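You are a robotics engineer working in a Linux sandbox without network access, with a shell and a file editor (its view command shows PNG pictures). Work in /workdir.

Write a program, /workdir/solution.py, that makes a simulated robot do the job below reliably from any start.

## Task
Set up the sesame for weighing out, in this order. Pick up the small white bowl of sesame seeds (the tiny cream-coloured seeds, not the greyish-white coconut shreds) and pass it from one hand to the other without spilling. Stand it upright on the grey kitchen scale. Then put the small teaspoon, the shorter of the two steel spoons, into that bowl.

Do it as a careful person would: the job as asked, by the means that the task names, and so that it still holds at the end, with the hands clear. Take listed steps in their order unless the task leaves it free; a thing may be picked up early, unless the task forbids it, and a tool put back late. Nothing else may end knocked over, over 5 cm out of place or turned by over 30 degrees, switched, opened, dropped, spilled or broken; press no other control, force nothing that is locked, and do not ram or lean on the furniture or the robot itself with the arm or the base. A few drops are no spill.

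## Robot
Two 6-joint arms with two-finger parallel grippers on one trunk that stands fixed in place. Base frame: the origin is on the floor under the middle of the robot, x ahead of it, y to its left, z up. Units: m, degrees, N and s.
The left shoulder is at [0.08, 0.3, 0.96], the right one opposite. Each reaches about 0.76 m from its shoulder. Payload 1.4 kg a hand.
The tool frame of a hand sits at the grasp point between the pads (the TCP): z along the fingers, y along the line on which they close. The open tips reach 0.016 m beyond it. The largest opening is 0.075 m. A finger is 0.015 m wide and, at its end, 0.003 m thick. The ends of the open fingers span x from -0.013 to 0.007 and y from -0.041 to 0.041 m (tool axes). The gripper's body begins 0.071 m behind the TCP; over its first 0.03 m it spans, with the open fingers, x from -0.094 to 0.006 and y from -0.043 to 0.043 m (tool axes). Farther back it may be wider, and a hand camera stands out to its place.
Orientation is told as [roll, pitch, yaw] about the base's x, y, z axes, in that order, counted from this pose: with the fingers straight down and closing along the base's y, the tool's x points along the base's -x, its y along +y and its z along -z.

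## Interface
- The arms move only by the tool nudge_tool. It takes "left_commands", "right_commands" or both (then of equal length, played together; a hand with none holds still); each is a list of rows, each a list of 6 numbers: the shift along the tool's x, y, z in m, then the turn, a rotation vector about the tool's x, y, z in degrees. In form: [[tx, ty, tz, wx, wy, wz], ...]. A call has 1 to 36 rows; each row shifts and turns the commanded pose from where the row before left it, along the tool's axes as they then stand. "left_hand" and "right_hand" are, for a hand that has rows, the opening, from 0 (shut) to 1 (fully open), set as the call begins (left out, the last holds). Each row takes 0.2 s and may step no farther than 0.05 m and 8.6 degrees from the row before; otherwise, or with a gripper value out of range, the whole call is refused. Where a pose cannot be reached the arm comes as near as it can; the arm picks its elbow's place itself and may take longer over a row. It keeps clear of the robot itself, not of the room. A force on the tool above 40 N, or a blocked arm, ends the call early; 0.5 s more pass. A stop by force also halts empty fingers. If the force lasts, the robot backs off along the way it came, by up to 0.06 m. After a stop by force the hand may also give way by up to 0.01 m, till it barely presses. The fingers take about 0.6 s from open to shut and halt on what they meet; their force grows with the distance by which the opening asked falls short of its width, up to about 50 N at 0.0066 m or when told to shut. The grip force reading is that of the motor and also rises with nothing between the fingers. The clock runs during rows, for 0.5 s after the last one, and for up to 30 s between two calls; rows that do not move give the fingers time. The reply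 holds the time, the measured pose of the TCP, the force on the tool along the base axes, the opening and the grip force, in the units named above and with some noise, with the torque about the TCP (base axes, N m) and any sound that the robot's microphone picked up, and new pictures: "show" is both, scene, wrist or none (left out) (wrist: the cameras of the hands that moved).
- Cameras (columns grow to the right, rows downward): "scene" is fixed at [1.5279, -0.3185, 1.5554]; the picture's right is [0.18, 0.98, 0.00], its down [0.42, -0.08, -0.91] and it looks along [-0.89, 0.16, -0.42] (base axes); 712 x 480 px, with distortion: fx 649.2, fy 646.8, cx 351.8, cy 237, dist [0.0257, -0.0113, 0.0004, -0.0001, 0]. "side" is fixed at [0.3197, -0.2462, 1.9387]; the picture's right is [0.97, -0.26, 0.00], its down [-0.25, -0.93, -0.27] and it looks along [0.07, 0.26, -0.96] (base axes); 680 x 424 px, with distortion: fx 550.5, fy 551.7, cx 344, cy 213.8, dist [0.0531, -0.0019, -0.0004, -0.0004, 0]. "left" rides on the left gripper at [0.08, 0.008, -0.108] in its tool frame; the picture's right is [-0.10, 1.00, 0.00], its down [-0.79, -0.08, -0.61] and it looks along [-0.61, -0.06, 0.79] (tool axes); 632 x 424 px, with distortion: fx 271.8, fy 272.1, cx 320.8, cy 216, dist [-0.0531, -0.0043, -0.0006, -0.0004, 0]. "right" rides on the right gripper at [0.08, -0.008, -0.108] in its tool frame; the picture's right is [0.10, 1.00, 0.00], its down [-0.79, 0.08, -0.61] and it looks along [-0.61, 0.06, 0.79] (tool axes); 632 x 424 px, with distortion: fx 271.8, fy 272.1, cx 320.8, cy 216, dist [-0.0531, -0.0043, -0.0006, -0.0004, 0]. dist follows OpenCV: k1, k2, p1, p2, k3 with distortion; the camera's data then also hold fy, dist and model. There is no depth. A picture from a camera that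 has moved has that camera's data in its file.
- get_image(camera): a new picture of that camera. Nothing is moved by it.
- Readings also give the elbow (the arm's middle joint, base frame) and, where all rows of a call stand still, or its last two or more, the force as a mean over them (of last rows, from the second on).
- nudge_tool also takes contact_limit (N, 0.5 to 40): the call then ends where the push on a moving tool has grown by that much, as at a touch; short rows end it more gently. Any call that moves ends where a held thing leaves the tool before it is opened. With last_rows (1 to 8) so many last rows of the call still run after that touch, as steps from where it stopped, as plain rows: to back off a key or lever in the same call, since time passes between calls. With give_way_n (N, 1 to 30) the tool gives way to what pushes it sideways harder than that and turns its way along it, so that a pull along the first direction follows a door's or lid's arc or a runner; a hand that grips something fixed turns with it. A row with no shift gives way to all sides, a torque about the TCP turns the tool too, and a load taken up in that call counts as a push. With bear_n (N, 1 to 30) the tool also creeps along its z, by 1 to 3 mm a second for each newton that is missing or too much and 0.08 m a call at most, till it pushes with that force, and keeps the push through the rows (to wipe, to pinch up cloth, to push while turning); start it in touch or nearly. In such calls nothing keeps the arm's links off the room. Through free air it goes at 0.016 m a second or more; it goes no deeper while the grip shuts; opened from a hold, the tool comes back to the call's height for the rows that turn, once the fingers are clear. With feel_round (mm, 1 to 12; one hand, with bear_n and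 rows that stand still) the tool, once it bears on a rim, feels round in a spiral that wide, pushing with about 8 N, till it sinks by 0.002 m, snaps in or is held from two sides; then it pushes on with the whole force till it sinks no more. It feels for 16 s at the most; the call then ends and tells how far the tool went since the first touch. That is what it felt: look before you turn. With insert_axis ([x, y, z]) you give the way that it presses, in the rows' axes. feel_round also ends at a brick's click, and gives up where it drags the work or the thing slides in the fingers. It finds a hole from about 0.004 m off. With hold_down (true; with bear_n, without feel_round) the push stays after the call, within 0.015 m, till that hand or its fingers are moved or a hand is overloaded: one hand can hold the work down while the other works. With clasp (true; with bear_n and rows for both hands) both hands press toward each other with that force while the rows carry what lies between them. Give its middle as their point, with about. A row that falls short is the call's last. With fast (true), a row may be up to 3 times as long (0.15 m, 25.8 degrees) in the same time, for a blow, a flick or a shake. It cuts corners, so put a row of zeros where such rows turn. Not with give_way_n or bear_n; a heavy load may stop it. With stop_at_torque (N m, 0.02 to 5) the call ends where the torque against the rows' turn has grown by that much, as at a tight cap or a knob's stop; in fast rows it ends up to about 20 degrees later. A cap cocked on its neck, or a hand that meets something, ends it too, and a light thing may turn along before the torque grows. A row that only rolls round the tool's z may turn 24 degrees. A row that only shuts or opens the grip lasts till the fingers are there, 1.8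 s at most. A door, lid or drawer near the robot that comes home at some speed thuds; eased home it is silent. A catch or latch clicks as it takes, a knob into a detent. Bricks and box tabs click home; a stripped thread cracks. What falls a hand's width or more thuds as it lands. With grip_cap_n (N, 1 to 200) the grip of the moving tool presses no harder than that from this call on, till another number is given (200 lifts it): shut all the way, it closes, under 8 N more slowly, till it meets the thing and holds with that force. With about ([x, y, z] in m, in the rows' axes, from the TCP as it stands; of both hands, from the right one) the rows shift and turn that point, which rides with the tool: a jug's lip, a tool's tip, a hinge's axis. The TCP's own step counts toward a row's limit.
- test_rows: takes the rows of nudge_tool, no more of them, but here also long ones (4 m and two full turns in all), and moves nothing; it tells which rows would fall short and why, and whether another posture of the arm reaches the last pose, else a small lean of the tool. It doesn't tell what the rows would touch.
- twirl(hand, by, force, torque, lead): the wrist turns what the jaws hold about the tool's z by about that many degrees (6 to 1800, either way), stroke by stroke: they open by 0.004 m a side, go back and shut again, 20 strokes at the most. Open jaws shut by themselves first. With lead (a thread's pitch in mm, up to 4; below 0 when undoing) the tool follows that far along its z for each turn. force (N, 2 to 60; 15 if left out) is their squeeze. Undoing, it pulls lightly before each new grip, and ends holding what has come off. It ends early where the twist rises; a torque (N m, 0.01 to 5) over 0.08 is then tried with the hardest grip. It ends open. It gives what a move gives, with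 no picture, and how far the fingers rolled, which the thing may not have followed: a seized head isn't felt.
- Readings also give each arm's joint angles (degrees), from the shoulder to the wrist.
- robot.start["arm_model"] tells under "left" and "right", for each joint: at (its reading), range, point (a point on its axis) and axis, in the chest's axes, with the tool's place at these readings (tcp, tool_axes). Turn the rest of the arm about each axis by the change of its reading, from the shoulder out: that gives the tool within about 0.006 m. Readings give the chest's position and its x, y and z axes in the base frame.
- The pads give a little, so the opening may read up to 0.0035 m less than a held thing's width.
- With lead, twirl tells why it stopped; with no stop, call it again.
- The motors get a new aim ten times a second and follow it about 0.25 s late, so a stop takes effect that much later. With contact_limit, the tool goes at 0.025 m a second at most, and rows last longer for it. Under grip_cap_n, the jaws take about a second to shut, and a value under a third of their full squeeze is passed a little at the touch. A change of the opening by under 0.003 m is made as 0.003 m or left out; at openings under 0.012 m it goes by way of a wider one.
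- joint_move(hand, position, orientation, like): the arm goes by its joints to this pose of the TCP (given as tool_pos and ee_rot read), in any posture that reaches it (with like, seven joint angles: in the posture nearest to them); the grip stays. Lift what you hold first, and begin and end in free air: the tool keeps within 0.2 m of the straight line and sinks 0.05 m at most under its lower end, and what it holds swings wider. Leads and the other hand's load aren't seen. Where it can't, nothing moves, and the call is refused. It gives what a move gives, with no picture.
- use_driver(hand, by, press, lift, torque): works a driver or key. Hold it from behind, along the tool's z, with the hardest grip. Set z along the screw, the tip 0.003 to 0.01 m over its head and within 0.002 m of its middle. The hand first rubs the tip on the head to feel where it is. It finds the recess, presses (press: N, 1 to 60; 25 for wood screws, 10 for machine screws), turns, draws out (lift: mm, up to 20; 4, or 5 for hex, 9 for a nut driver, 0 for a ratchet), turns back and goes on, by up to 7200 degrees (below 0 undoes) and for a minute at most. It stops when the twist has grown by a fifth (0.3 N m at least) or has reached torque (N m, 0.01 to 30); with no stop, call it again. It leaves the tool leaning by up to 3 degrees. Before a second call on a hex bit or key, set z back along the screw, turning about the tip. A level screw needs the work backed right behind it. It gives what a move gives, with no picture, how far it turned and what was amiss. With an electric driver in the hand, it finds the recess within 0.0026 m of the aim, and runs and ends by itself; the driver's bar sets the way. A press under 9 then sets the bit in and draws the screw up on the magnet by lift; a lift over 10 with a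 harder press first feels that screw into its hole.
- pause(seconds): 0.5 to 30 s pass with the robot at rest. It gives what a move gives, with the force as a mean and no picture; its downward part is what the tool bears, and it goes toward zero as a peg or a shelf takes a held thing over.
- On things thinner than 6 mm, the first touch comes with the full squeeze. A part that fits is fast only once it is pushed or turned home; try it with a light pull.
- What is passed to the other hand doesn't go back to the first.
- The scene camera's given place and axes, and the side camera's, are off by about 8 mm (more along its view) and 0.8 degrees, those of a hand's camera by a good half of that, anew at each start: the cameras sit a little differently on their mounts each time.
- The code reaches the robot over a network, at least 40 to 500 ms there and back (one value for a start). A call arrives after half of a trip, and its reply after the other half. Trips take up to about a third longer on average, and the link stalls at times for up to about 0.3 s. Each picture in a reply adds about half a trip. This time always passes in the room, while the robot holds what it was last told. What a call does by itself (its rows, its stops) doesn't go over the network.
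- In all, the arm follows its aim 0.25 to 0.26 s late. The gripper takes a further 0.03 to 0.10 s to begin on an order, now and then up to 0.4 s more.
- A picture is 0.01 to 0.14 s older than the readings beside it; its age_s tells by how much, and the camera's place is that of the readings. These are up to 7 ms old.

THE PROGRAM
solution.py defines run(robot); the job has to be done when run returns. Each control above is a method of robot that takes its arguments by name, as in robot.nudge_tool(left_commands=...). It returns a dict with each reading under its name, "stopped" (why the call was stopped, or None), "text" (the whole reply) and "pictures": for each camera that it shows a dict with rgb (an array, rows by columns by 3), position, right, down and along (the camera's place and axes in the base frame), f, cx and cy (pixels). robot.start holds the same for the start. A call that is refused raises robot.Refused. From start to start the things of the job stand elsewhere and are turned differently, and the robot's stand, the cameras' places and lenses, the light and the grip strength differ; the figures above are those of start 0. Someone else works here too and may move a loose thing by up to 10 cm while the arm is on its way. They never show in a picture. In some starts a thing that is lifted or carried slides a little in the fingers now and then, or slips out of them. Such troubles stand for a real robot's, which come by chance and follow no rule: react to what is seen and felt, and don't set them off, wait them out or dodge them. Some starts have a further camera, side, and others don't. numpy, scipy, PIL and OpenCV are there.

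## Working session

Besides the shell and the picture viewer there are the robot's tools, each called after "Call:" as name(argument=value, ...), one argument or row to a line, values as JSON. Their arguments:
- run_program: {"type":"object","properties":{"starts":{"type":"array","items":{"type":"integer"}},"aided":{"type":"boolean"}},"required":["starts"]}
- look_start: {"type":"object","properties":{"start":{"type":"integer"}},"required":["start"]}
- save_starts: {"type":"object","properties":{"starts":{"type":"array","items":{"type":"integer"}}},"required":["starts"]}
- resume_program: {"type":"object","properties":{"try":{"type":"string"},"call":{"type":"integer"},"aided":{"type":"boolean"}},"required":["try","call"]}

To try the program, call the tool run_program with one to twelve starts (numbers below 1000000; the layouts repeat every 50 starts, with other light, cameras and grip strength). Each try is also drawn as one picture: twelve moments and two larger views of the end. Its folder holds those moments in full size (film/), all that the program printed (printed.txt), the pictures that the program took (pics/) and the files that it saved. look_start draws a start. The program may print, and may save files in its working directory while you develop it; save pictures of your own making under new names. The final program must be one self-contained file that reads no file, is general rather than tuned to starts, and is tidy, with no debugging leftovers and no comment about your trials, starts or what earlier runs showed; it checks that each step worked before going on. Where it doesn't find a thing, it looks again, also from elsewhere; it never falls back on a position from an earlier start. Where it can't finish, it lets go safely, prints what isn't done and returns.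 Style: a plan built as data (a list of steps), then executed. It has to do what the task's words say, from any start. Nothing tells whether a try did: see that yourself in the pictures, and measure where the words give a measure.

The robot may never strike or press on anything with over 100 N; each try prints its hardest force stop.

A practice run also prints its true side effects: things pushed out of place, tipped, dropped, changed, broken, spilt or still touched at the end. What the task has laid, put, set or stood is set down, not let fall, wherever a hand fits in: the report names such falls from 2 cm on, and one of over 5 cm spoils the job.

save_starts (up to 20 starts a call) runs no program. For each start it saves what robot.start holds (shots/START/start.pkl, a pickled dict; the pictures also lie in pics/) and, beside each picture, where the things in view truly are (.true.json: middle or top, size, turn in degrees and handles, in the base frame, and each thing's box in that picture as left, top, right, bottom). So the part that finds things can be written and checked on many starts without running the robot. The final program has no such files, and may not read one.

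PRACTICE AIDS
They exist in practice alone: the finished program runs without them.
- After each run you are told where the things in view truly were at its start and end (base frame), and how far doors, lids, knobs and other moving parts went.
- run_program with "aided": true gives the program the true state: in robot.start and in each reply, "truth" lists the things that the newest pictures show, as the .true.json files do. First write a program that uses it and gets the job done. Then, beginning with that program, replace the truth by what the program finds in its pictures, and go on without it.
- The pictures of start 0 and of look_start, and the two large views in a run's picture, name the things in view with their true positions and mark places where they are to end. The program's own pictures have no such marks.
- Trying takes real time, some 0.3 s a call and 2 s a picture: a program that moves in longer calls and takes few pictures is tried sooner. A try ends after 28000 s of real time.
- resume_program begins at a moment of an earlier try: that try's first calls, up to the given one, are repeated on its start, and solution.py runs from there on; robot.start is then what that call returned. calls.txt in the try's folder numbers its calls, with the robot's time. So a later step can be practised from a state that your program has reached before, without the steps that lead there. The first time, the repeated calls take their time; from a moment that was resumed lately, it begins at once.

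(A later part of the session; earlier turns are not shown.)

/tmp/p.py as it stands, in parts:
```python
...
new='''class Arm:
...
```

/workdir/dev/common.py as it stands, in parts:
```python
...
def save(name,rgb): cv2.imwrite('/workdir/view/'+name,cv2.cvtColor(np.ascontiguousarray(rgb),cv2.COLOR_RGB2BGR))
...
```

Call:
run_program(
  starts=[82,40,41,42,43,44,45,46,47,48,49],
  aided=false,
)

```text
start 82: the program ran to its end; ended at 322 s after 120 calls; force stops 0; side effects: none; picture: runs/030_start82/film.png
truly, at the start (base frame, m): sesame bowl middle [0.687, 0.014, 0.925], turned -90.0 degrees; kitchen scale middle [0.457, -0.211, 0.909], turned -106.0 degrees; teaspoon middle [0.504, 0.098, 0.907], turned 62.0 degrees; kitchen scale tare button middle [0.359, -0.241, 0.919], slid to -0.0 (shut 0.0, open 0.002); right island unit drawer middle [0.602, -0.55, 0.779], slid to 0.0 (shut 0.0, open 0.475); walnut piece middle [0.654, 0.136, 0.93], turned -79.0 degrees; walnut piece middle [0.674, 0.154, 0.929], turned -87.0 degrees; walnut piece middle [0.682, 0.169, 0.932], turned -64.0 degrees; walnut half middle [0.664, 0.119, 0.93], turned -99.0 degrees; walnut half middle [0.677, 0.133, 0.933], turned -91.0 degrees; walnut piece middle [0.692, 0.166, 0.925], turned -88.0 degrees; walnut piece middle [0.693, 0.156, 0.927], turned -65.0 degrees; walnut piece middle [0.672, 0.099, 0.927], turned -66.0 degrees; hob plus key middle [0.684, -0.54, 0.906], slid to -0.0 (shut 0.0, open 0.002); walnut bowl middle [0.694, 0.129, 0.925], turned -90.0 degrees; walnut half middle [0.687, 0.11, 0.932], turned -99.0 degrees
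truly, at the end (base frame, m): sesame bowl middle [0.459, -0.212, 0.943], turned -164.0 degrees; kitchen scale middle [0.457, -0.211, 0.909], turned -106.0 degrees; teaspoon middle [0.432, -0.242, 0.966], turned 44.0 degrees; kitchen scale tare button middle [0.359, -0.241, 0.919], slid to -0.0 (shut 0.0, open 0.002); hob power key middle [0.684, -0.46, 0.906], slid to -0.0 (shut 0.0, open 0.002); hob minus key middle [0.684, -0.5, 0.906], slid to -0.0 (shut 0.0, open 0.002); walnut piece middle [0.654, 0.136, 0.93], turned -79.0 degrees; walnut piece middle [0.682, 0.169, 0.932], turned -64.0 degrees; walnut piece middle [0.674, 0.154, 0.929], turned -87.0 degrees; walnut piece middle [0.692, 0.166, 0.925], turned -88.0 degrees; right island unit drawer middle [0.602, -0.55, 0.779], slid to 0.0 (shut 0.0, open 0.475); walnut half middle [0.677, 0.133, 0.933], turned -91.0 degrees; walnut half middle [0.664, 0.119, 0.93], turned -99.0 degrees; walnut piece middle [0.693, 0.156, 0.927], turned -65.0 degrees
truly, parts that move: kitchen scale tare button slides from 0 (shut) to 2 (open) mm: -0 at the start, -0 to -0 on the way, -0 at the end; right island unit drawer slides from 0 (shut) to 475 (open) mm: 0 at the start, 0 to 0 on the way, 0 at the end; hob plus key slides from 0 (shut) to 2 (open) mm: -0 at the start, -0 to -0 on the way, -0 at the end; hob one zone key slides from 0 (shut) to 2 (open) mm: -0 at the start, -0 to -0 on the way, -0 at the end; hob power key slides from 0 (shut) to 2 (open) mm: -0 at the start, -0 to -0 on the way, -0 at the end; hob minus key slides from 0 (shut) to 2 (open) mm: -0 at the start, -0 to -0 on the way, -0 at the end
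Done: the sesame bowl stands on the scale with the teaspoon in it.

start 40: the program ran to its end; ended at 286 s after 109 calls; force stops 0; side effects: none; picture: runs/030_start40/film.png
truly, at the start (base frame, m): sesame bowl middle [0.687, 0.064, 0.925], turned -90.0 degrees; kitchen scale middle [0.525, -0.144, 0.909], turned 0.0 degrees; teaspoon middle [0.382, 0.072, 0.907], turned 98.0 degrees; kitchen scale tare button middle [0.58, -0.23, 0.919], slid to -0.0 (shut 0.0, open 0.002); walnut piece middle [0.654, 0.186, 0.93], turned -79.0 degrees; right island unit drawer middle [0.602, -0.5, 0.779], slid to 0.0 (shut 0.0, open 0.475); walnut piece middle [0.66, 0.187, 0.926], turned -87.0 degrees; walnut piece middle [0.674, 0.204, 0.929], turned -87.0 degrees; walnut half middle [0.664, 0.169, 0.93], turned -99.0 degrees; walnut half middle [0.67, 0.186, 0.922], turned 44.0 degrees; walnut piece middle [0.682, 0.219, 0.932], turned -64.0 degrees; walnut half middle [0.677, 0.183, 0.933], turned -91.0 degrees; walnut piece middle [0.682, 0.195, 0.918], turned 143.0 degrees; hob power key middle [0.684, -0.41, 0.906], slid to -0.0 (shut 0.0, open 0.002); walnut piece middle [0.672, 0.149, 0.927], turned -66.0 degrees; walnut piece middle [0.693, 0.206, 0.927], turned -65.0 degrees
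truly, at the end (base frame, m): sesame bowl middle [0.525, -0.145, 0.943], turned -135.0 degrees; kitchen scale middle [0.525, -0.144, 0.909], turned 0.0 degrees; teaspoon middle [0.521, -0.183, 0.965], turned 84.0 degrees; kitchen scale tare button middle [0.58, -0.23, 0.919], slid to -0.0 (shut 0.0, open 0.002); hob power key middle [0.684, -0.41, 0.906], slid to -0.0 (shut 0.0, open 0.002); hob minus key middle [0.684, -0.45, 0.906], slid to -0.0 (shut 0.0, open 0.002); walnut piece middle [0.654, 0.186, 0.93], turned -79.0 degrees; hob plus key middle [0.684, -0.49, 0.906], slid to -0.0 (shut 0.0, open 0.002); walnut piece middle [0.674, 0.204, 0.929], turned -87.0 degrees; walnut piece middle [0.66, 0.187, 0.926], turned -87.0 degrees; walnut piece middle [0.682, 0.219, 0.932], turned -64.0 degrees; walnut half middle [0.664, 0.169, 0.93], turned -99.0 degrees; walnut half middle [0.67, 0.186, 0.922], turned 44.0 degrees; walnut half middle [0.677, 0.183, 0.933], turned -91.0 degrees; walnut piece middle [0.693, 0.206, 0.927], turned -65.0 degrees; hob one zone key middle [0.684, -0.55, 0.906], slid to -0.0 (shut 0.0, open 0.002)
truly, parts that move: kitchen scale tare button slides from 0 (shut) to 2 (open) mm: -0 at the start, -0 to -0 on the way, -0 at the end; right island unit drawer slides from 0 (shut) to 475 (open) mm: 0 at the start, 0 to 0 on the way, 0 at the end; hob power key slides from 0 (shut) to 2 (open) mm: -0 at the start, -0 to -0 on the way, -0 at the end; hob minus key slides from 0 (shut) to 2 (open) mm: -0 at the start, -0 to -0 on the way, -0 at the end; hob plus key slides from 0 (shut) to 2 (open) mm: -0 at the start, -0 to -0 on the way, -0 at the end; hob one zone key slides from 0 (shut) to 2 (open) mm: -0 at the start, -0 to -0 on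 the way, -0 at the end
Done: the sesame bowl stands on the scale with the teaspoon in it.

start 41: the program ran to its end; ended at 270 s after 110 calls; force stops 0; side effects: none; picture: runs/030_start41/film.png
truly, at the start (base frame, m): sesame bowl middle [0.637, -0.036, 0.925], turned -90.0 degrees; kitchen scale middle [0.414, -0.154, 0.909], turned -122.0 degrees; teaspoon middle [0.492, 0.082, 0.907], turned 146.0 degrees; kitchen scale tare button middle [0.312, -0.155, 0.919], slid to -0.0 (shut 0.0, open 0.002); walnut piece middle [0.604, 0.086, 0.93], turned -79.0 degrees; walnut piece middle [0.624, 0.104, 0.929], turned -87.0 degrees; walnut piece middle [0.632, 0.119, 0.932], turned -64.0 degrees; walnut half middle [0.614, 0.069, 0.93], turned -99.0 degrees; walnut half middle [0.627, 0.083, 0.933], turned -91.0 degrees; walnut piece middle [0.642, 0.116, 0.925], turned -88.0 degrees; walnut piece middle [0.643, 0.106, 0.927], turned -65.0 degrees; walnut piece middle [0.662, 0.115, 0.928], turned -44.0 degrees; walnut piece middle [0.658, 0.105, 0.927], turned -91.0 degrees; walnut piece middle [0.622, 0.049, 0.927], turned -66.0 degrees; walnut bowl middle [0.644, 0.079, 0.925], turned -90.0 degrees; walnut piece middle [0.649, 0.082, 0.929], turned -97.0 degrees
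truly, at the end (base frame, m): sesame bowl middle [0.413, -0.153, 0.943], turned -30.0 degrees; kitchen scale middle [0.414, -0.154, 0.909], turned -122.0 degrees; teaspoon middle [0.42, -0.183, 0.966], turned 101.0 degrees; kitchen scale tare button middle [0.312, -0.155, 0.919], slid to -0.0 (shut 0.0, open 0.002); hob power key middle [0.634, -0.51, 0.906], slid to -0.0 (shut 0.0, open 0.002); hob minus key middle [0.634, -0.55, 0.906], slid to -0.0 (shut 0.0, open 0.002); hob plus key middle [0.634, -0.59, 0.906], slid to -0.0 (shut 0.0, open 0.002); walnut piece middle [0.632, 0.119, 0.932], turned -64.0 degrees; walnut piece middle [0.624, 0.104, 0.929], turned -87.0 degrees; walnut piece middle [0.604, 0.086, 0.93], turned -79.0 degrees; walnut piece middle [0.642, 0.116, 0.925], turned -88.0 degrees; walnut piece middle [0.643, 0.106, 0.927], turned -65.0 degrees; hob one zone key middle [0.634, -0.65, 0.906], slid to -0.0 (shut 0.0, open 0.002); walnut half middle [0.627, 0.083, 0.933], turned -91.0 degrees; walnut half middle [0.614, 0.069, 0.93], turned -99.0 degrees; right island unit drawer middle [0.552, -0.6, 0.779], slid to 0.0 (shut 0.0, open 0.475)
truly, parts that move: kitchen scale tare button slides from 0 (shut) to 2 (open) mm: -0 at the start, -0 to -0 on the way, -0 at the end; hob power key slides from 0 (shut) to 2 (open) mm: -0 at the start, -0 to -0 on the way, -0 at the end; right island unit drawer slides from 0 (shut) to 475 (open) mm: 0 at the start, 0 to 0 on the way, 0 at the end; hob minus key slides from 0 (shut) to 2 (open) mm: -0 at the start, -0 to -0 on the way, -0 at the end; top left island unit drawer slides from 0 (shut) to 475 (open) mm: 0 at the start, 0 to 0 on the way, 0 at the end; hob one zone key slides from 0 (shut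) to 2 (open) mm: -0 at the start, -0 to -0 on the way, -0 at the end; hob plus key slides from 0 (shut) to 2 (open) mm: -0 at the start, -0 to -0 on the way, -0 at the end
Done: the sesame bowl stands on the scale with the teaspoon in it.

start 42: the program ran to its end; ended at 305 s after 119 calls; force stops 0; side effects: none; picture: runs/030_start42/film.png
truly, at the start (base frame, m): sesame bowl middle [0.687, 0.014, 0.925], turned -90.0 degrees; kitchen scale middle [0.479, -0.25, 0.909], turned 151.0 degrees; teaspoon middle [0.401, 0.006, 0.907], turned -96.0 degrees; kitchen scale tare button middle [0.472, -0.148, 0.919], slid to -0.0 (shut 0.0, open 0.002); walnut piece middle [0.654, 0.136, 0.93], turned -79.0 degrees; walnut piece middle [0.674, 0.154, 0.929], turned -87.0 degrees; walnut half middle [0.67, 0.136, 0.922], turned 44.0 degrees; walnut piece middle [0.682, 0.169, 0.932], turned -64.0 degrees; walnut half middle [0.664, 0.119, 0.93], turned -99.0 degrees; right island unit drawer middle [0.602, -0.55, 0.779], slid to 0.0 (shut 0.0, open 0.475); walnut piece middle [0.682, 0.145, 0.918], turned 143.0 degrees; walnut half middle [0.677, 0.133, 0.933], turned -91.0 degrees; walnut piece middle [0.692, 0.166, 0.925], turned -88.0 degrees; walnut piece middle [0.693, 0.156, 0.927], turned -65.0 degrees; hob power key middle [0.684, -0.46, 0.906], slid to -0.0 (shut 0.0, open 0.002); walnut piece middle [0.672, 0.099, 0.927], turned -66.0 degrees
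truly, at the end (base frame, m): sesame bowl middle [0.479, -0.246, 0.943], turned -160.0 degrees; kitchen scale middle [0.479, -0.25, 0.909], turned 151.0 degrees; teaspoon middle [0.516, -0.235, 0.967], turned -158.0 degrees; kitchen scale tare button middle [0.472, -0.148, 0.919], slid to -0.0 (shut 0.0, open 0.002); hob power key middle [0.684, -0.46, 0.906], slid to -0.0 (shut 0.0, open 0.002); hob minus key middle [0.684, -0.5, 0.906], slid to -0.0 (shut 0.0, open 0.002); hob plus key middle [0.684, -0.54, 0.906], slid to -0.0 (shut 0.0, open 0.002); walnut piece middle [0.654, 0.136, 0.93], turned -79.0 degrees; walnut piece middle [0.682, 0.169, 0.932], turned -64.0 degrees; walnut piece middle [0.674, 0.154, 0.929], turned -87.0 degrees; hob one zone key middle [0.684, -0.6, 0.906], slid to -0.0 (shut 0.0, open 0.002); right island unit drawer middle [0.602, -0.55, 0.779], slid to 0.0 (shut 0.0, open 0.475); walnut piece middle [0.692, 0.166, 0.925], turned -88.0 degrees; walnut half middle [0.67, 0.136, 0.922], turned 44.0 degrees; walnut half middle [0.677, 0.133, 0.933], turned -91.0 degrees; walnut half middle [0.664, 0.119, 0.93], turned -99.0 degrees
truly, parts that move: kitchen scale tare button slides from 0 (shut) to 2 (open) mm: -0 at the start, -0 to -0 on the way, -0 at the end; right island unit drawer slides from 0 (shut) to 475 (open) mm: 0 at the start, 0 to 0 on the way, 0 at the end; hob power key slides from 0 (shut) to 2 (open) mm: -0 at the start, -0 to -0 on the way, -0 at the end; hob minus key slides from 0 (shut) to 2 (open) mm: -0 at the start, -0 to -0 on the way, -0 at the end; hob plus key slides from 0 (shut) to 2 (open) mm: -0 at the start, -0 to -0 on the way, -0 at the end; hob one zone key slides from 0 (shut) to 2 (open) mm: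 -0 at the start, -0 to -0 on the way, -0 at the end; hob two zone key slides from 0 (shut) to 2 (open) mm: -0 at the start, -0 to -0 on the way, -0 at the end
Done: the sesame bowl stands on the scale with the teaspoon in it.

start 43: the program ran to its end; ended at 280 s after 111 calls; force stops 0; side effects: none; picture: runs/030_start43/film.png
truly, at the start (base frame, m): sesame bowl middle [0.637, -0.036, 0.925], turned -90.0 degrees; kitchen scale middle [0.411, -0.171, 0.909], turned -26.0 degrees; teaspoon middle [0.453, 0.077, 0.907], turned 122.0 degrees; kitchen scale tare button middle [0.423, -0.272, 0.919], slid to -0.0 (shut 0.0, open 0.002); walnut piece middle [0.604, 0.086, 0.93], turned -79.0 degrees; walnut piece middle [0.624, 0.104, 0.929], turned -87.0 degrees; walnut piece middle [0.632, 0.119, 0.932], turned -64.0 degrees; walnut half middle [0.614, 0.069, 0.93], turned -99.0 degrees; walnut half middle [0.627, 0.083, 0.933], turned -91.0 degrees; walnut piece middle [0.643, 0.106, 0.927], turned -65.0 degrees; walnut piece middle [0.662, 0.115, 0.928], turned -44.0 degrees; walnut piece middle [0.658, 0.105, 0.927], turned -91.0 degrees; hob power key middle [0.634, -0.51, 0.906], slid to -0.0 (shut 0.0, open 0.002); walnut piece middle [0.622, 0.049, 0.927], turned -66.0 degrees; walnut bowl middle [0.644, 0.079, 0.925], turned -90.0 degrees; walnut piece middle [0.649, 0.082, 0.929], turned -97.0 degrees
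truly, at the end (base frame, m): sesame bowl middle [0.415, -0.17, 0.943], turned -69.0 degrees; kitchen scale middle [0.411, -0.171, 0.909], turned -26.0 degrees; teaspoon middle [0.431, -0.199, 0.967], turned 118.0 degrees; kitchen scale tare button middle [0.423, -0.272, 0.919], slid to -0.0 (shut 0.0, open 0.002); hob power key middle [0.634, -0.51, 0.906], slid to -0.0 (shut 0.0, open 0.002); hob minus key middle [0.634, -0.55, 0.906], slid to -0.0 (shut 0.0, open 0.002); hob plus key middle [0.634, -0.59, 0.906], slid to -0.0 (shut 0.0, open 0.002); walnut piece middle [0.632, 0.119, 0.932], turned -64.0 degrees; walnut piece middle [0.624, 0.104, 0.929], turned -87.0 degrees; walnut piece middle [0.604, 0.086, 0.93], turned -79.0 degrees; walnut piece middle [0.643, 0.106, 0.927], turned -65.0 degrees; hob one zone key middle [0.634, -0.65, 0.906], slid to -0.0 (shut 0.0, open 0.002); walnut half middle [0.627, 0.083, 0.933], turned -91.0 degrees; walnut piece middle [0.662, 0.115, 0.928], turned -44.0 degrees; walnut half middle [0.614, 0.069, 0.93], turned -99.0 degrees; walnut piece middle [0.658, 0.105, 0.927], turned -91.0 degrees
truly, parts that move: kitchen scale tare button slides from 0 (shut) to 2 (open) mm: -0 at the start, -0 to -0 on the way, -0 at the end; hob power key slides from 0 (shut) to 2 (open) mm: -0 at the start, -0 to -0 on the way, -0 at the end; hob minus key slides from 0 (shut) to 2 (open) mm: -0 at the start, -0 to -0 on the way, -0 at the end; right island unit drawer slides from 0 (shut) to 475 (open) mm: 0 at the start, 0 to 0 on the way, 0 at the end; hob plus key slides from 0 (shut) to 2 (open) mm: -0 at the start, -0 to -0 on the way, -0 at the end; hob one zone key slides from 0 (shut) to 2 (open) mm: -0 at the start, -0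 to -0 on the way, -0 at the end
Done: the sesame bowl stands on the scale with the teaspoon in it.

start 44: the program ran to its end; ended at 318 s after 128 calls; force stops 0; side effects: spilled 5 ml or g; something was spilt; picture: runs/030_start44/film.png
truly, at the start (base frame, m): sesame bowl middle [0.687, 0.014, 0.925], turned -90.0 degrees; kitchen scale middle [0.464, -0.168, 0.909], turned -176.0 degrees; teaspoon middle [0.542, 0.157, 0.907], turned -42.0 degrees; kitchen scale tare button middle [0.403, -0.086, 0.919], slid to -0.0 (shut 0.0, open 0.002); walnut piece middle [0.654, 0.136, 0.93], turned -79.0 degrees; walnut piece middle [0.674, 0.154, 0.929], turned -87.0 degrees; walnut half middle [0.67, 0.136, 0.922], turned 44.0 degrees; walnut piece middle [0.682, 0.169, 0.932], turned -64.0 degrees; right island unit drawer middle [0.602, -0.55, 0.779], slid to 0.0 (shut 0.0, open 0.475); walnut half middle [0.664, 0.119, 0.93], turned -99.0 degrees; walnut piece middle [0.682, 0.145, 0.918], turned 143.0 degrees; walnut half middle [0.677, 0.133, 0.933], turned -91.0 degrees; walnut half middle [0.681, 0.133, 0.911], turned -97.0 degrees; hob power key middle [0.684, -0.46, 0.906], slid to -0.0 (shut 0.0, open 0.002); walnut piece middle [0.692, 0.166, 0.925], turned -88.0 degrees; walnut piece middle [0.693, 0.156, 0.927], turned -65.0 degrees
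truly, at the end (base frame, m): sesame bowl middle [0.462, -0.169, 0.943], turned -139.0 degrees; kitchen scale middle [0.464, -0.168, 0.909], turned -176.0 degrees; teaspoon middle [0.488, -0.131, 0.965], turned -123.0 degrees; kitchen scale tare button middle [0.403, -0.086, 0.919], slid to -0.0 (shut 0.0, open 0.002); hob power key middle [0.684, -0.46, 0.906], slid to -0.0 (shut 0.0, open 0.002); hob minus key middle [0.684, -0.5, 0.906], slid to -0.0 (shut 0.0, open 0.002); hob plus key middle [0.684, -0.54, 0.906], slid to -0.0 (shut 0.0, open 0.002); walnut piece middle [0.654, 0.136, 0.93], turned -79.0 degrees; walnut piece middle [0.682, 0.169, 0.932], turned -63.0 degrees; walnut piece middle [0.674, 0.154, 0.929], turned -87.0 degrees; hob one zone key middle [0.684, -0.6, 0.906], slid to -0.0 (shut 0.0, open 0.002); walnut piece middle [0.692, 0.166, 0.925], turned -88.0 degrees; walnut half middle [0.67, 0.136, 0.922], turned 44.0 degrees; walnut half middle [0.677, 0.133, 0.933], turned -91.0 degrees; walnut half middle [0.664, 0.119, 0.93], turned -99.0 degrees; walnut piece middle [0.693, 0.156, 0.927], turned -65.0 degrees
truly, parts that move: kitchen scale tare button slides from 0 (shut) to 2 (open) mm: -0 at the start, -0 to -0 on the way, -0 at the end; right island unit drawer slides from 0 (shut) to 475 (open) mm: 0 at the start, 0 to 0 on the way, 0 at the end; hob power key slides from 0 (shut) to 2 (open) mm: -0 at the start, -0 to -0 on the way, -0 at the end; hob minus key slides from 0 (shut) to 2 (open) mm: -0 at the start, -0 to -0 on the way, -0 at the end; hob plus key slides from 0 (shut) to 2 (open) mm: -0 at the start, -0 to -0 on the way, -0 at the end; hob one zone key slides from 0 (shut) to 2 (open) mm: -0 at the start, -0 to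 -0 on the way, -0 at the end
Done: the sesame bowl stands on the scale with the teaspoon in it.

start 45: the program ran to its end; ended at 286 s after 111 calls; force stops 0; side effects: none; picture: runs/030_start45/film.png
truly, at the start (base frame, m): sesame bowl middle [0.637, 0.064, 0.925], turned -90.0 degrees; kitchen scale middle [0.43, -0.146, 0.909], turned 54.0 degrees; teaspoon middle [0.409, 0.24, 0.907], turned -2.0 degrees; walnut piece middle [0.604, 0.186, 0.93], turned -79.0 degrees; walnut piece middle [0.624, 0.204, 0.929], turned -87.0 degrees; walnut half middle [0.614, 0.169, 0.93], turned -99.0 degrees; walnut piece middle [0.632, 0.219, 0.932], turned -64.0 degrees; walnut half middle [0.627, 0.183, 0.933], turned -91.0 degrees; walnut piece middle [0.642, 0.216, 0.925], turned -88.0 degrees; walnut piece middle [0.643, 0.206, 0.927], turned -65.0 degrees; walnut piece middle [0.622, 0.149, 0.927], turned -66.0 degrees; walnut half middle [0.637, 0.16, 0.932], turned -99.0 degrees; walnut bowl middle [0.644, 0.179, 0.925], turned -90.0 degrees; walnut piece middle [0.649, 0.182, 0.929], turned -97.0 degrees; walnut piece middle [0.632, 0.144, 0.926], turned -89.0 degrees; walnut piece middle [0.658, 0.205, 0.927], turned -91.0 degrees
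truly, at the end (base frame, m): sesame bowl middle [0.427, -0.147, 0.943], turned -112.0 degrees; kitchen scale middle [0.43, -0.146, 0.909], turned 54.0 degrees; teaspoon middle [0.391, -0.178, 0.966], turned 46.0 degrees; hob power key middle [0.634, -0.41, 0.906], slid to -0.0 (shut 0.0, open 0.002); walnut piece middle [0.604, 0.186, 0.93], turned -79.0 degrees; kitchen scale tare button middle [0.532, -0.152, 0.919], slid to -0.0 (shut 0.0, open 0.002); walnut piece middle [0.632, 0.219, 0.932], turned -64.0 degrees; walnut piece middle [0.624, 0.204, 0.929], turned -87.0 degrees; hob minus key middle [0.634, -0.45, 0.906], slid to -0.0 (shut 0.0, open 0.002); hob plus key middle [0.634, -0.49, 0.906], slid to -0.0 (shut 0.0, open 0.002); walnut half middle [0.627, 0.183, 0.933], turned -91.0 degrees; walnut half middle [0.614, 0.169, 0.93], turned -99.0 degrees; walnut piece middle [0.642, 0.216, 0.925], turned -88.0 degrees; walnut piece middle [0.643, 0.206, 0.927], turned -65.0 degrees; walnut piece middle [0.662, 0.215, 0.928], turned -44.0 degrees; walnut piece middle [0.658, 0.205, 0.927], turned -91.0 degrees
truly, parts that move: hob power key slides from 0 (shut) to 2 (open) mm: -0 at the start, -0 to -0 on the way, -0 at the end; kitchen scale tare button slides from 0 (shut) to 2 (open) mm: -0 at the start, -0 to -0 on the way, -0 at the end; hob minus key slides from 0 (shut) to 2 (open) mm: -0 at the start, -0 to -0 on the way, -0 at the end; hob plus key slides from 0 (shut) to 2 (open) mm: -0 at the start, -0 to -0 on the way, -0 at the end; hob one zone key slides from 0 (shut) to 2 (open) mm: -0 at the start, -0 to -0 on the way, -0 at the end; hob two zone key slides from 0 (shut) to 2 (open) mm: -0 at the start, -0 to -0 on the way, -0 at the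 end; hob three zone key slides from 0 (shut) to 2 (open) mm: -0 at the start, -0 to -0 on the way, -0 at the end
Done: the sesame bowl stands on the scale with the teaspoon in it.

start 46: the program ran to its end; ended at 325 s after 127 calls; force stops 0; side effects: none; picture: runs/030_start46/film.png
truly, at the start (base frame, m): sesame bowl middle [0.687, 0.014, 0.925], turned -90.0 degrees; kitchen scale middle [0.508, -0.196, 0.909], turned -144.0 degrees; teaspoon middle [0.537, 0.187, 0.907], turned 139.0 degrees; kitchen scale tare button middle [0.413, -0.159, 0.919], slid to -0.0 (shut 0.0, open 0.002); walnut piece middle [0.654, 0.136, 0.93], turned -79.0 degrees; walnut piece middle [0.674, 0.154, 0.929], turned -87.0 degrees; walnut piece middle [0.682, 0.169, 0.932], turned -64.0 degrees; walnut half middle [0.664, 0.119, 0.93], turned -99.0 degrees; right island unit drawer middle [0.602, -0.55, 0.779], slid to 0.0 (shut 0.0, open 0.475); walnut half middle [0.677, 0.133, 0.933], turned -91.0 degrees; hob power key middle [0.684, -0.46, 0.906], slid to -0.0 (shut 0.0, open 0.002); walnut piece middle [0.693, 0.156, 0.927], turned -65.0 degrees; walnut piece middle [0.672, 0.099, 0.927], turned -66.0 degrees; walnut bowl middle [0.694, 0.129, 0.925], turned -90.0 degrees; walnut half middle [0.687, 0.11, 0.932], turned -99.0 degrees; walnut piece middle [0.708, 0.155, 0.927], turned -91.0 degrees
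truly, at the end (base frame, m): sesame bowl middle [0.509, -0.192, 0.943], turned -156.0 degrees; kitchen scale middle [0.508, -0.196, 0.909], turned -144.0 degrees; teaspoon middle [0.486, -0.207, 0.964], turned 43.0 degrees; kitchen scale tare button middle [0.413, -0.159, 0.919], slid to -0.0 (shut 0.0, open 0.002); hob power key middle [0.684, -0.46, 0.906], slid to -0.0 (shut 0.0, open 0.002); hob minus key middle [0.684, -0.5, 0.906], slid to -0.0 (shut 0.0, open 0.002); hob plus key middle [0.684, -0.54, 0.906], slid to -0.0 (shut 0.0, open 0.002); walnut piece middle [0.654, 0.136, 0.93], turned -79.0 degrees; walnut piece middle [0.682, 0.169, 0.932], turned -64.0 degrees; walnut piece middle [0.674, 0.154, 0.929], turned -87.0 degrees; walnut half middle [0.677, 0.133, 0.933], turned -91.0 degrees; hob one zone key middle [0.684, -0.6, 0.906], slid to -0.0 (shut 0.0, open 0.002); walnut piece middle [0.693, 0.156, 0.927], turned -65.0 degrees; walnut half middle [0.664, 0.119, 0.93], turned -99.0 degrees; right island unit drawer middle [0.602, -0.55, 0.779], slid to 0.0 (shut 0.0, open 0.475); walnut piece middle [0.712, 0.165, 0.928], turned -44.0 degrees
truly, parts that move: kitchen scale tare button slides from 0 (shut) to 2 (open) mm: -0 at the start, -0 to -0 on the way, -0 at the end; right island unit drawer slides from 0 (shut) to 475 (open) mm: 0 at the start, 0 to 0 on the way, 0 at the end; hob power key slides from 0 (shut) to 2 (open) mm: -0 at the start, -0 to -0 on the way, -0 at the end; hob minus key slides from 0 (shut) to 2 (open) mm: -0 at the start, -0 to -0 on the way, -0 at the end; hob plus key slides from 0 (shut) to 2 (open) mm: -0 at the start, -0 to -0 on the way, -0 at the end; hob one zone key slides from 0 (shut) to 2 (open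) mm: -0 at the start, -0 to -0 on the way, -0 at the end
Done: the sesame bowl stands on the scale with the teaspoon in it.

start 47: the program ran to its end; ended at 315 s after 121 calls; force stops 0; side effects: none; picture: runs/030_start47/film.png
truly, at the start (base frame, m): sesame bowl middle [0.687, 0.014, 0.925], turned -90.0 degrees; kitchen scale middle [0.507, -0.186, 0.909], turned -173.0 degrees; teaspoon middle [0.493, 0.026, 0.907], turned -160.0 degrees; kitchen scale tare button middle [0.442, -0.107, 0.919], slid to -0.0 (shut 0.0, open 0.002); walnut piece middle [0.654, 0.136, 0.93], turned -79.0 degrees; walnut piece middle [0.674, 0.154, 0.929], turned -87.0 degrees; walnut half middle [0.67, 0.136, 0.922], turned 44.0 degrees; walnut piece middle [0.682, 0.169, 0.932], turned -64.0 degrees; right island unit drawer middle [0.602, -0.55, 0.779], slid to 0.0 (shut 0.0, open 0.475); walnut half middle [0.664, 0.119, 0.93], turned -99.0 degrees; walnut piece middle [0.682, 0.145, 0.918], turned 143.0 degrees; walnut half middle [0.677, 0.133, 0.933], turned -91.0 degrees; hob power key middle [0.684, -0.46, 0.906], slid to -0.0 (shut 0.0, open 0.002); walnut piece middle [0.692, 0.166, 0.925], turned -88.0 degrees; walnut piece middle [0.693, 0.156, 0.927], turned -65.0 degrees; walnut piece middle [0.672, 0.099, 0.927], turned -66.0 degrees
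truly, at the end (base frame, m): sesame bowl middle [0.504, -0.187, 0.943], turned -145.0 degrees; kitchen scale middle [0.507, -0.186, 0.909], turned -173.0 degrees; teaspoon middle [0.539, -0.187, 0.967], turned -179.0 degrees; kitchen scale tare button middle [0.442, -0.107, 0.919], slid to -0.0 (shut 0.0, open 0.002); hob minus key middle [0.684, -0.5, 0.906], slid to -0.0 (shut 0.0, open 0.002); walnut piece middle [0.654, 0.136, 0.93], turned -79.0 degrees; walnut piece middle [0.682, 0.169, 0.932], turned -64.0 degrees; walnut piece middle [0.674, 0.154, 0.929], turned -87.0 degrees; right island unit drawer middle [0.602, -0.55, 0.779], slid to 0.0 (shut 0.0, open 0.475)
truly, parts that move: kitchen scale tare button slides from 0 (shut) to 2 (open) mm: -0 at the start, -0 to -0 on the way, -0 at the end; right island unit drawer slides from 0 (shut) to 475 (open) mm: 0 at the start, 0 to 0 on the way, 0 at the end; hob power key slides from 0 (shut) to 2 (open) mm: -0 at the start, -0 to -0 on the way, -0 at the end; hob minus key slides from 0 (shut) to 2 (open) mm: -0 at the start, -0 to -0 on the way, -0 at the end; hob plus key slides from 0 (shut) to 2 (open) mm: -0 at the start, -0 to -0 on the way, -0 at the end; hob one zone key slides from 0 (shut) to 2 (open) mm: -0 at the start, -0 to -0 on the way, -0 at the end
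Done: the sesame bowl stands on the scale with the teaspoon in it.

start 48: the program ran to its end; ended at 284 s after 115 calls; force stops 0; side effects: none; picture: runs/030_start48/film.png
truly, at the start (base frame, m): sesame bowl middle [0.637, 0.064, 0.925], turned -90.0 degrees; kitchen scale middle [0.405, -0.034, 0.909], turned -10.0 degrees; teaspoon middle [0.414, 0.217, 0.907], turned 156.0 degrees; walnut piece middle [0.604, 0.186, 0.93], turned -79.0 degrees; walnut piece middle [0.624, 0.204, 0.929], turned -87.0 degrees; walnut half middle [0.614, 0.169, 0.93], turned -99.0 degrees; walnut piece middle [0.632, 0.219, 0.932], turned -64.0 degrees; walnut half middle [0.627, 0.183, 0.933], turned -91.0 degrees; walnut piece middle [0.642, 0.216, 0.925], turned -88.0 degrees; walnut piece middle [0.643, 0.206, 0.927], turned -65.0 degrees; walnut piece middle [0.622, 0.149, 0.927], turned -66.0 degrees; walnut half middle [0.637, 0.16, 0.932], turned -99.0 degrees; walnut bowl middle [0.644, 0.179, 0.925], turned -90.0 degrees; walnut piece middle [0.632, 0.144, 0.926], turned -89.0 degrees; walnut piece middle [0.649, 0.182, 0.929], turned -97.0 degrees; walnut piece middle [0.658, 0.205, 0.927], turned -91.0 degrees
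truly, at the end (base frame, m): sesame bowl middle [0.405, -0.033, 0.943], turned -120.0 degrees; kitchen scale middle [0.405, -0.034, 0.909], turned -10.0 degrees; teaspoon middle [0.422, -0.067, 0.966], turned 118.0 degrees; kitchen scale tare button middle [0.444, -0.128, 0.919], slid to -0.0 (shut 0.0, open 0.002); hob power key middle [0.634, -0.41, 0.906], slid to -0.0 (shut 0.0, open 0.002); hob minus key middle [0.634, -0.45, 0.906], slid to -0.0 (shut 0.0, open 0.002); hob plus key middle [0.634, -0.49, 0.906], slid to -0.0 (shut 0.0, open 0.002); walnut piece middle [0.604, 0.186, 0.93], turned -79.0 degrees; hob one zone key middle [0.634, -0.55, 0.906], slid to -0.0 (shut 0.0, open 0.002); walnut piece middle [0.632, 0.219, 0.932], turned -64.0 degrees; walnut piece middle [0.624, 0.204, 0.929], turned -87.0 degrees; walnut half middle [0.627, 0.183, 0.933], turned -91.0 degrees; walnut half middle [0.614, 0.169, 0.93], turned -99.0 degrees; walnut piece middle [0.642, 0.216, 0.925], turned -88.0 degrees; walnut piece middle [0.643, 0.206, 0.927], turned -65.0 degrees; hob two zone key middle [0.634, -0.59, 0.906], slid to -0.0 (shut 0.0, open 0.002)
truly, parts that move: kitchen scale tare button slides from 0 (shut) to 2 (open) mm: -0 at the start, -0 to -0 on the way, -0 at the end; hob power key slides from 0 (shut) to 2 (open) mm: -0 at the start, -0 to -0 on the way, -0 at the end; hob minus key slides from 0 (shut) to 2 (open) mm: -0 at the start, -0 to -0 on the way, -0 at the end; hob plus key slides from 0 (shut) to 2 (open) mm: -0 at the start, -0 to -0 on the way, -0 at the end; hob one zone key slides from 0 (shut) to 2 (open) mm: -0 at the start, -0 to -0 on the way, -0 at the end; hob two zone key slides from 0 (shut) to 2 (open) mm: -0 at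 the start, -0 to -0 on the way, -0 at the end
Done: the sesame bowl stands on the scale with the teaspoon in it.

start 49: the program ran to its end; ended at 308 s after 121 calls; force stops 0; side effects: none; picture: runs/030_start49/film.png
truly, at the start (base frame, m): sesame bowl middle [0.687, 0.014, 0.925], turned -90.0 degrees; kitchen scale middle [0.478, -0.18, 0.909], turned -82.0 degrees; teaspoon middle [0.431, 0.061, 0.907], turned -147.0 degrees; kitchen scale tare button middle [0.401, -0.247, 0.919], slid to -0.0 (shut 0.0, open 0.002); walnut piece middle [0.654, 0.136, 0.93], turned -79.0 degrees; walnut piece middle [0.674, 0.154, 0.929], turned -87.0 degrees; right island unit drawer middle [0.602, -0.55, 0.779], slid to 0.0 (shut 0.0, open 0.475); walnut piece middle [0.682, 0.169, 0.932], turned -64.0 degrees; walnut half middle [0.664, 0.119, 0.93], turned -99.0 degrees; walnut half middle [0.677, 0.133, 0.933], turned -91.0 degrees; hob power key middle [0.684, -0.46, 0.906], slid to -0.0 (shut 0.0, open 0.002); walnut piece middle [0.692, 0.166, 0.925], turned -88.0 degrees; walnut piece middle [0.693, 0.156, 0.927], turned -65.0 degrees; walnut piece middle [0.672, 0.099, 0.927], turned -66.0 degrees; walnut bowl middle [0.694, 0.129, 0.925], turned -90.0 degrees; walnut half middle [0.687, 0.11, 0.932], turned -99.0 degrees
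truly, at the end (base frame, m): sesame bowl middle [0.475, -0.18, 0.943], turned -138.0 degrees; kitchen scale middle [0.478, -0.18, 0.909], turned -82.0 degrees; teaspoon middle [0.5, -0.205, 0.967], turned 140.0 degrees; kitchen scale tare button middle [0.401, -0.247, 0.919], slid to -0.0 (shut 0.0, open 0.002); hob power key middle [0.684, -0.46, 0.906], slid to -0.0 (shut 0.0, open 0.002); hob minus key middle [0.684, -0.5, 0.906], slid to -0.0 (shut 0.0, open 0.002); walnut piece middle [0.654, 0.136, 0.93], turned -79.0 degrees; hob plus key middle [0.684, -0.54, 0.906], slid to -0.0 (shut 0.0, open 0.002); walnut piece middle [0.682, 0.169, 0.932], turned -64.0 degrees; walnut piece middle [0.674, 0.154, 0.929], turned -87.0 degrees; walnut piece middle [0.692, 0.166, 0.925], turned -88.0 degrees; walnut half middle [0.677, 0.133, 0.933], turned -91.0 degrees; walnut half middle [0.664, 0.119, 0.93], turned -99.0 degrees; walnut piece middle [0.693, 0.156, 0.927], turned -65.0 degrees; hob one zone key middle [0.684, -0.6, 0.906], slid to -0.0 (shut 0.0, open 0.002); walnut piece middle [0.712, 0.165, 0.928], turned -44.0 degrees
truly, parts that move: kitchen scale tare button slides from 0 (shut) to 2 (open) mm: -0 at the start, -0 to -0 on the way, -0 at the end; right island unit drawer slides from 0 (shut) to 475 (open) mm: 0 at the start, 0 to 0 on the way, 0 at the end; hob power key slides from 0 (shut) to 2 (open) mm: -0 at the start, -0 to -0 on the way, -0 at the end; hob minus key slides from 0 (shut) to 2 (open) mm: -0 at the start, -0 to -0 on the way, -0 at the end; hob plus key slides from 0 (shut) to 2 (open) mm: -0 at the start, -0 to -0 on the way, -0 at the end; hob one zone key slides from 0 (shut) to 2 (open) mm: -0 at the start, -0 to -0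 on the way, -0 at the end
Done: the sesame bowl stands on the scale with the teaspoon in it.
```

View /workdir/runs/030_start44/film.png

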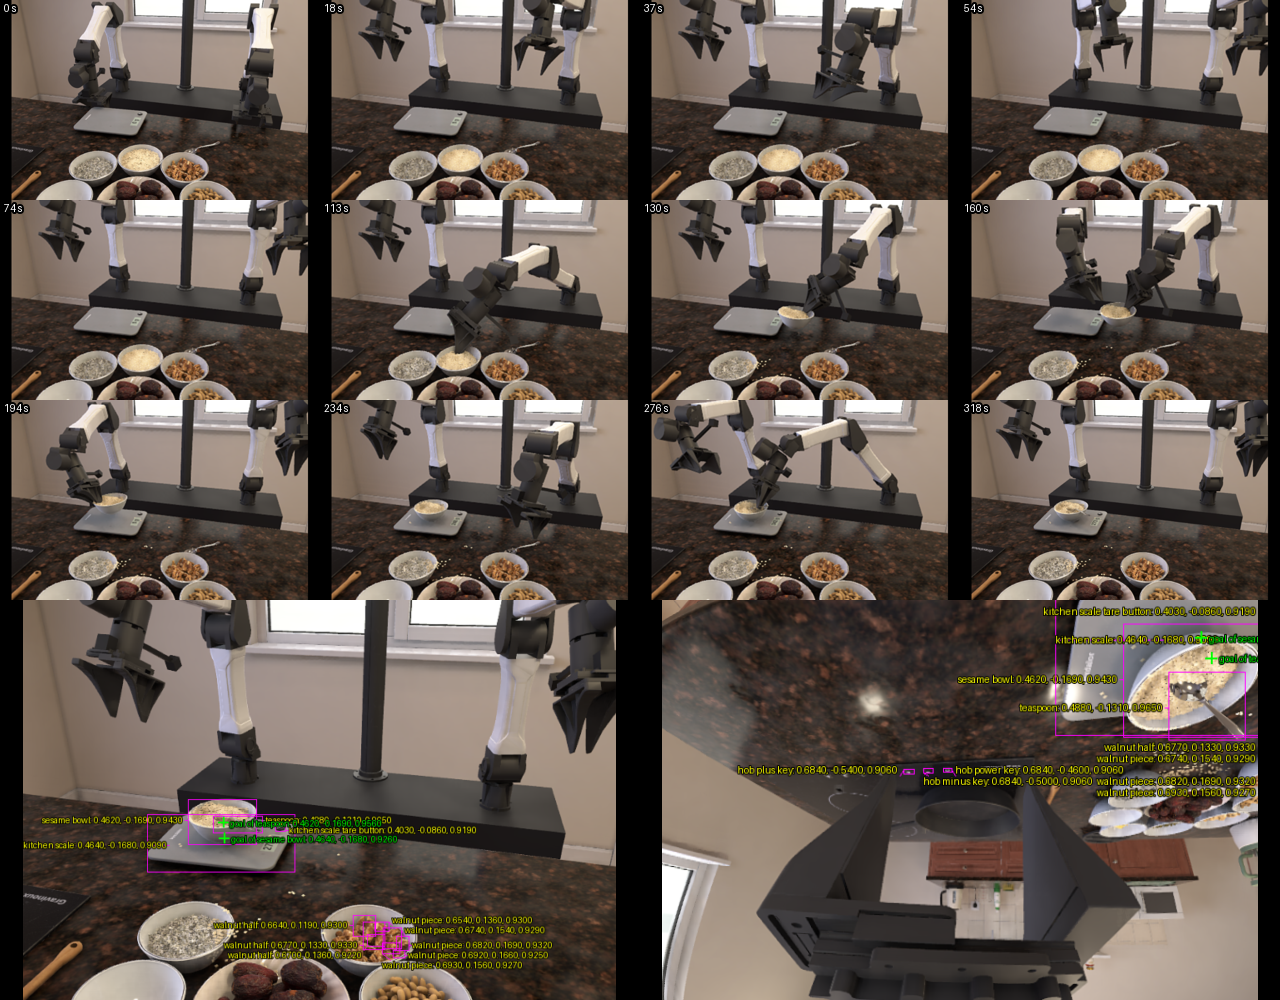

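```bash
cd /workdir; cut -c1-170 runs/030_start44/calls.txt | sed -n 48,130p; ls runs/030_start44/pics | grep png | tr '\n' ' '; ls runs/030_start44/film; for s in 82 40 41 42 43 44 45 46 47 48 49; do echo $s $(cat runs/030_start$s/printed.txt); done
```

```text
48 117.7 s nudge_tool
49 119.0 s nudge_tool
50 120.4 s nudge_tool
51 121.6 s nudge_tool
52 122.7 s pause
53 130.2 s nudge_tool
54 131.4 s nudge_tool
55 132.6 s nudge_tool
56 136.1 s nudge_tool
57 140.4 s nudge_tool
58 141.4 s pause
59 141.5 s get_image
60 143.0 s pause
61 146.3 s nudge_tool
62 147.4 s pause
63 147.5 s get_image
64 148.9 s pause
65 152.7 s nudge_tool
66 153.9 s nudge_tool
67 155.0 s pause
68 155.1 s get_image
69 156.5 s pause
70 160.0 s nudge_tool
71 161.1 s pause
72 161.2 s get_image
73 162.6 s pause
74 167.0 s nudge_tool
75 168.2 s nudge_tool
76 170.4 s nudge_tool
77 171.6 s nudge_tool
78 172.8 s nudge_tool
79 174.7 s nudge_tool
80 178.9 s nudge_tool
81 180.0 s pause
82 188.1 s nudge_tool
83 193.8 s nudge_tool
84 200.2 s nudge_tool
85 201.3 s pause
86 201.3 s get_image
87 202.8 s pause
88 207.9 s nudge_tool
89 209.1 s nudge_tool
90 210.9 s nudge_tool
91 212.9 s nudge_tool
92 214.1 s nudge_tool
93 216.1 s nudge_tool
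94 220.5 s nudge_tool
95 221.6 s pause
96 221.7 s get_image
97 226.8 s nudge_tool
98 233.6 s nudge_tool
99 234.7 s pause
100 234.8 s get_image
101 237.1 s nudge_tool
102 238.2 s pause
103 238.3 s get_image
104 240.4 s nudge_tool
105 241.7 s nudge_tool
106 242.8 s nudge_tool
107 244.0 s nudge_tool
108 247.0 s nudge_tool
109 249.3 s nudge_tool
110 250.3 s pause
111 258.4 s nudge_tool
112 261.1 s nudge_tool
113 262.1 s pause
114 262.2 s get_image
115 269.6 s nudge_tool
116 270.7 s pause
117 270.8 s get_image
118 274.5 s nudge_tool
119 276.4 s nudge_tool
120 277.4 s pause
121 279.6 s nudge_tool
122 282.2 s nudge_tool
123 290.8 s nudge_tool
124 297.0 s nudge_tool
125 306.1 s nudge_tool
126 307.2 s pause
127 307.3 s get_image
128 318.2 s nudge_tool
000_left.png 000_right.png 000_scene.png 000_side.png 009_left.png 013_left.png 017_left.png 021_left.png 026_left.png 031_right.png 035_right.png 039_right.png 043_right.png 048_right.png 054_left.png 077_right.png 081_right.png 087_right.png 092_right.png 109_left.png 121_left.png 126_left.png 129_left.png 142_left.png 145_right.png 157_right.png 00_0s.png
01_18s.png
02_37s.png
03_54s.png
04_74s.png
05_113s.png
06_130s.png
07_160s.png
08_194s.png
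09_234s.png
10_276s.png
11_318s.png
82 Done: the sesame bowl stands on the scale with the teaspoon in it.
40 Done: the sesame bowl stands on the scale with the teaspoon in it.
41 Done: the sesame bowl stands on the scale with the teaspoon in it.
42 Done: the sesame bowl stands on the scale with the teaspoon in it.
43 Done: the sesame bowl stands on the scale with the teaspoon in it.
44 Done: the sesame bowl stands on the scale with the teaspoon in it.
45 Done: the sesame bowl stands on the scale with the teaspoon in it.
46 Done: the sesame bowl stands on the scale with the teaspoon in it.
47 Done: the sesame bowl stands on the scale with the teaspoon in it.
48 Done: the sesame bowl stands on the scale with the teaspoon in it.
49 Done: the sesame bowl stands on the scale with the teaspoon in it.
```

```bash
cd /workdir; python - <<'E'
from PIL import Image,ImageDraw
import glob
ss=[82,40,41,42,43,44,45,46,47,48,49]
W,H=400,270
sheet=Image.new('RGB',(4*W,3*H))
for k,s in enumerate(ss):
    f=sorted(glob.glob(f'runs/030_start{s}/film/*.png'))[-1]
    im=Image.open(f).convert('RGB').resize((W,H)); ImageDraw.Draw(im).text((4,4),str(s),fill='yellow')
    sheet.paste(im,(k%4*W,k//4*H))
sheet.save('view/ends030.png')
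a=[Image.open(f'runs/030_start44/{p}').convert('RGB') for p in ('film/05_113s.png','film/06_130s.png','pics/054_left.png','pics/077_right.png')]
print([x.size for x in a])
sheet=Image.new('RGB',(1440,920))
for k,im in enumerate(a): sheet.paste(im,(k%2*720,k//2*480))
sheet.save('view/s44.png')
E
sed -n 36,56p runs/030_start44/calls.txt
```

```text
[(640, 400), (640, 400), (632, 424), (632, 424)]
36 70.4 s pause
37 70.5 s get_image
38 74.1 s nudge_tool
39 100.6 s nudge_tool
40 101.7 s pause
41 101.7 s get_image
42 106.2 s nudge_tool
43 107.3 s nudge_tool
44 108.8 s nudge_tool
45 109.9 s nudge_tool
46 111.2 s nudge_tool
47 113.4 s nudge_tool
48 117.7 s nudge_tool
49 119.0 s nudge_tool
50 120.4 s nudge_tool
51 121.6 s nudge_tool
52 122.7 s pause
53 130.2 s nudge_tool
54 131.4 s nudge_tool
55 132.6 s nudge_tool
56 136.1 s nudge_tool
```

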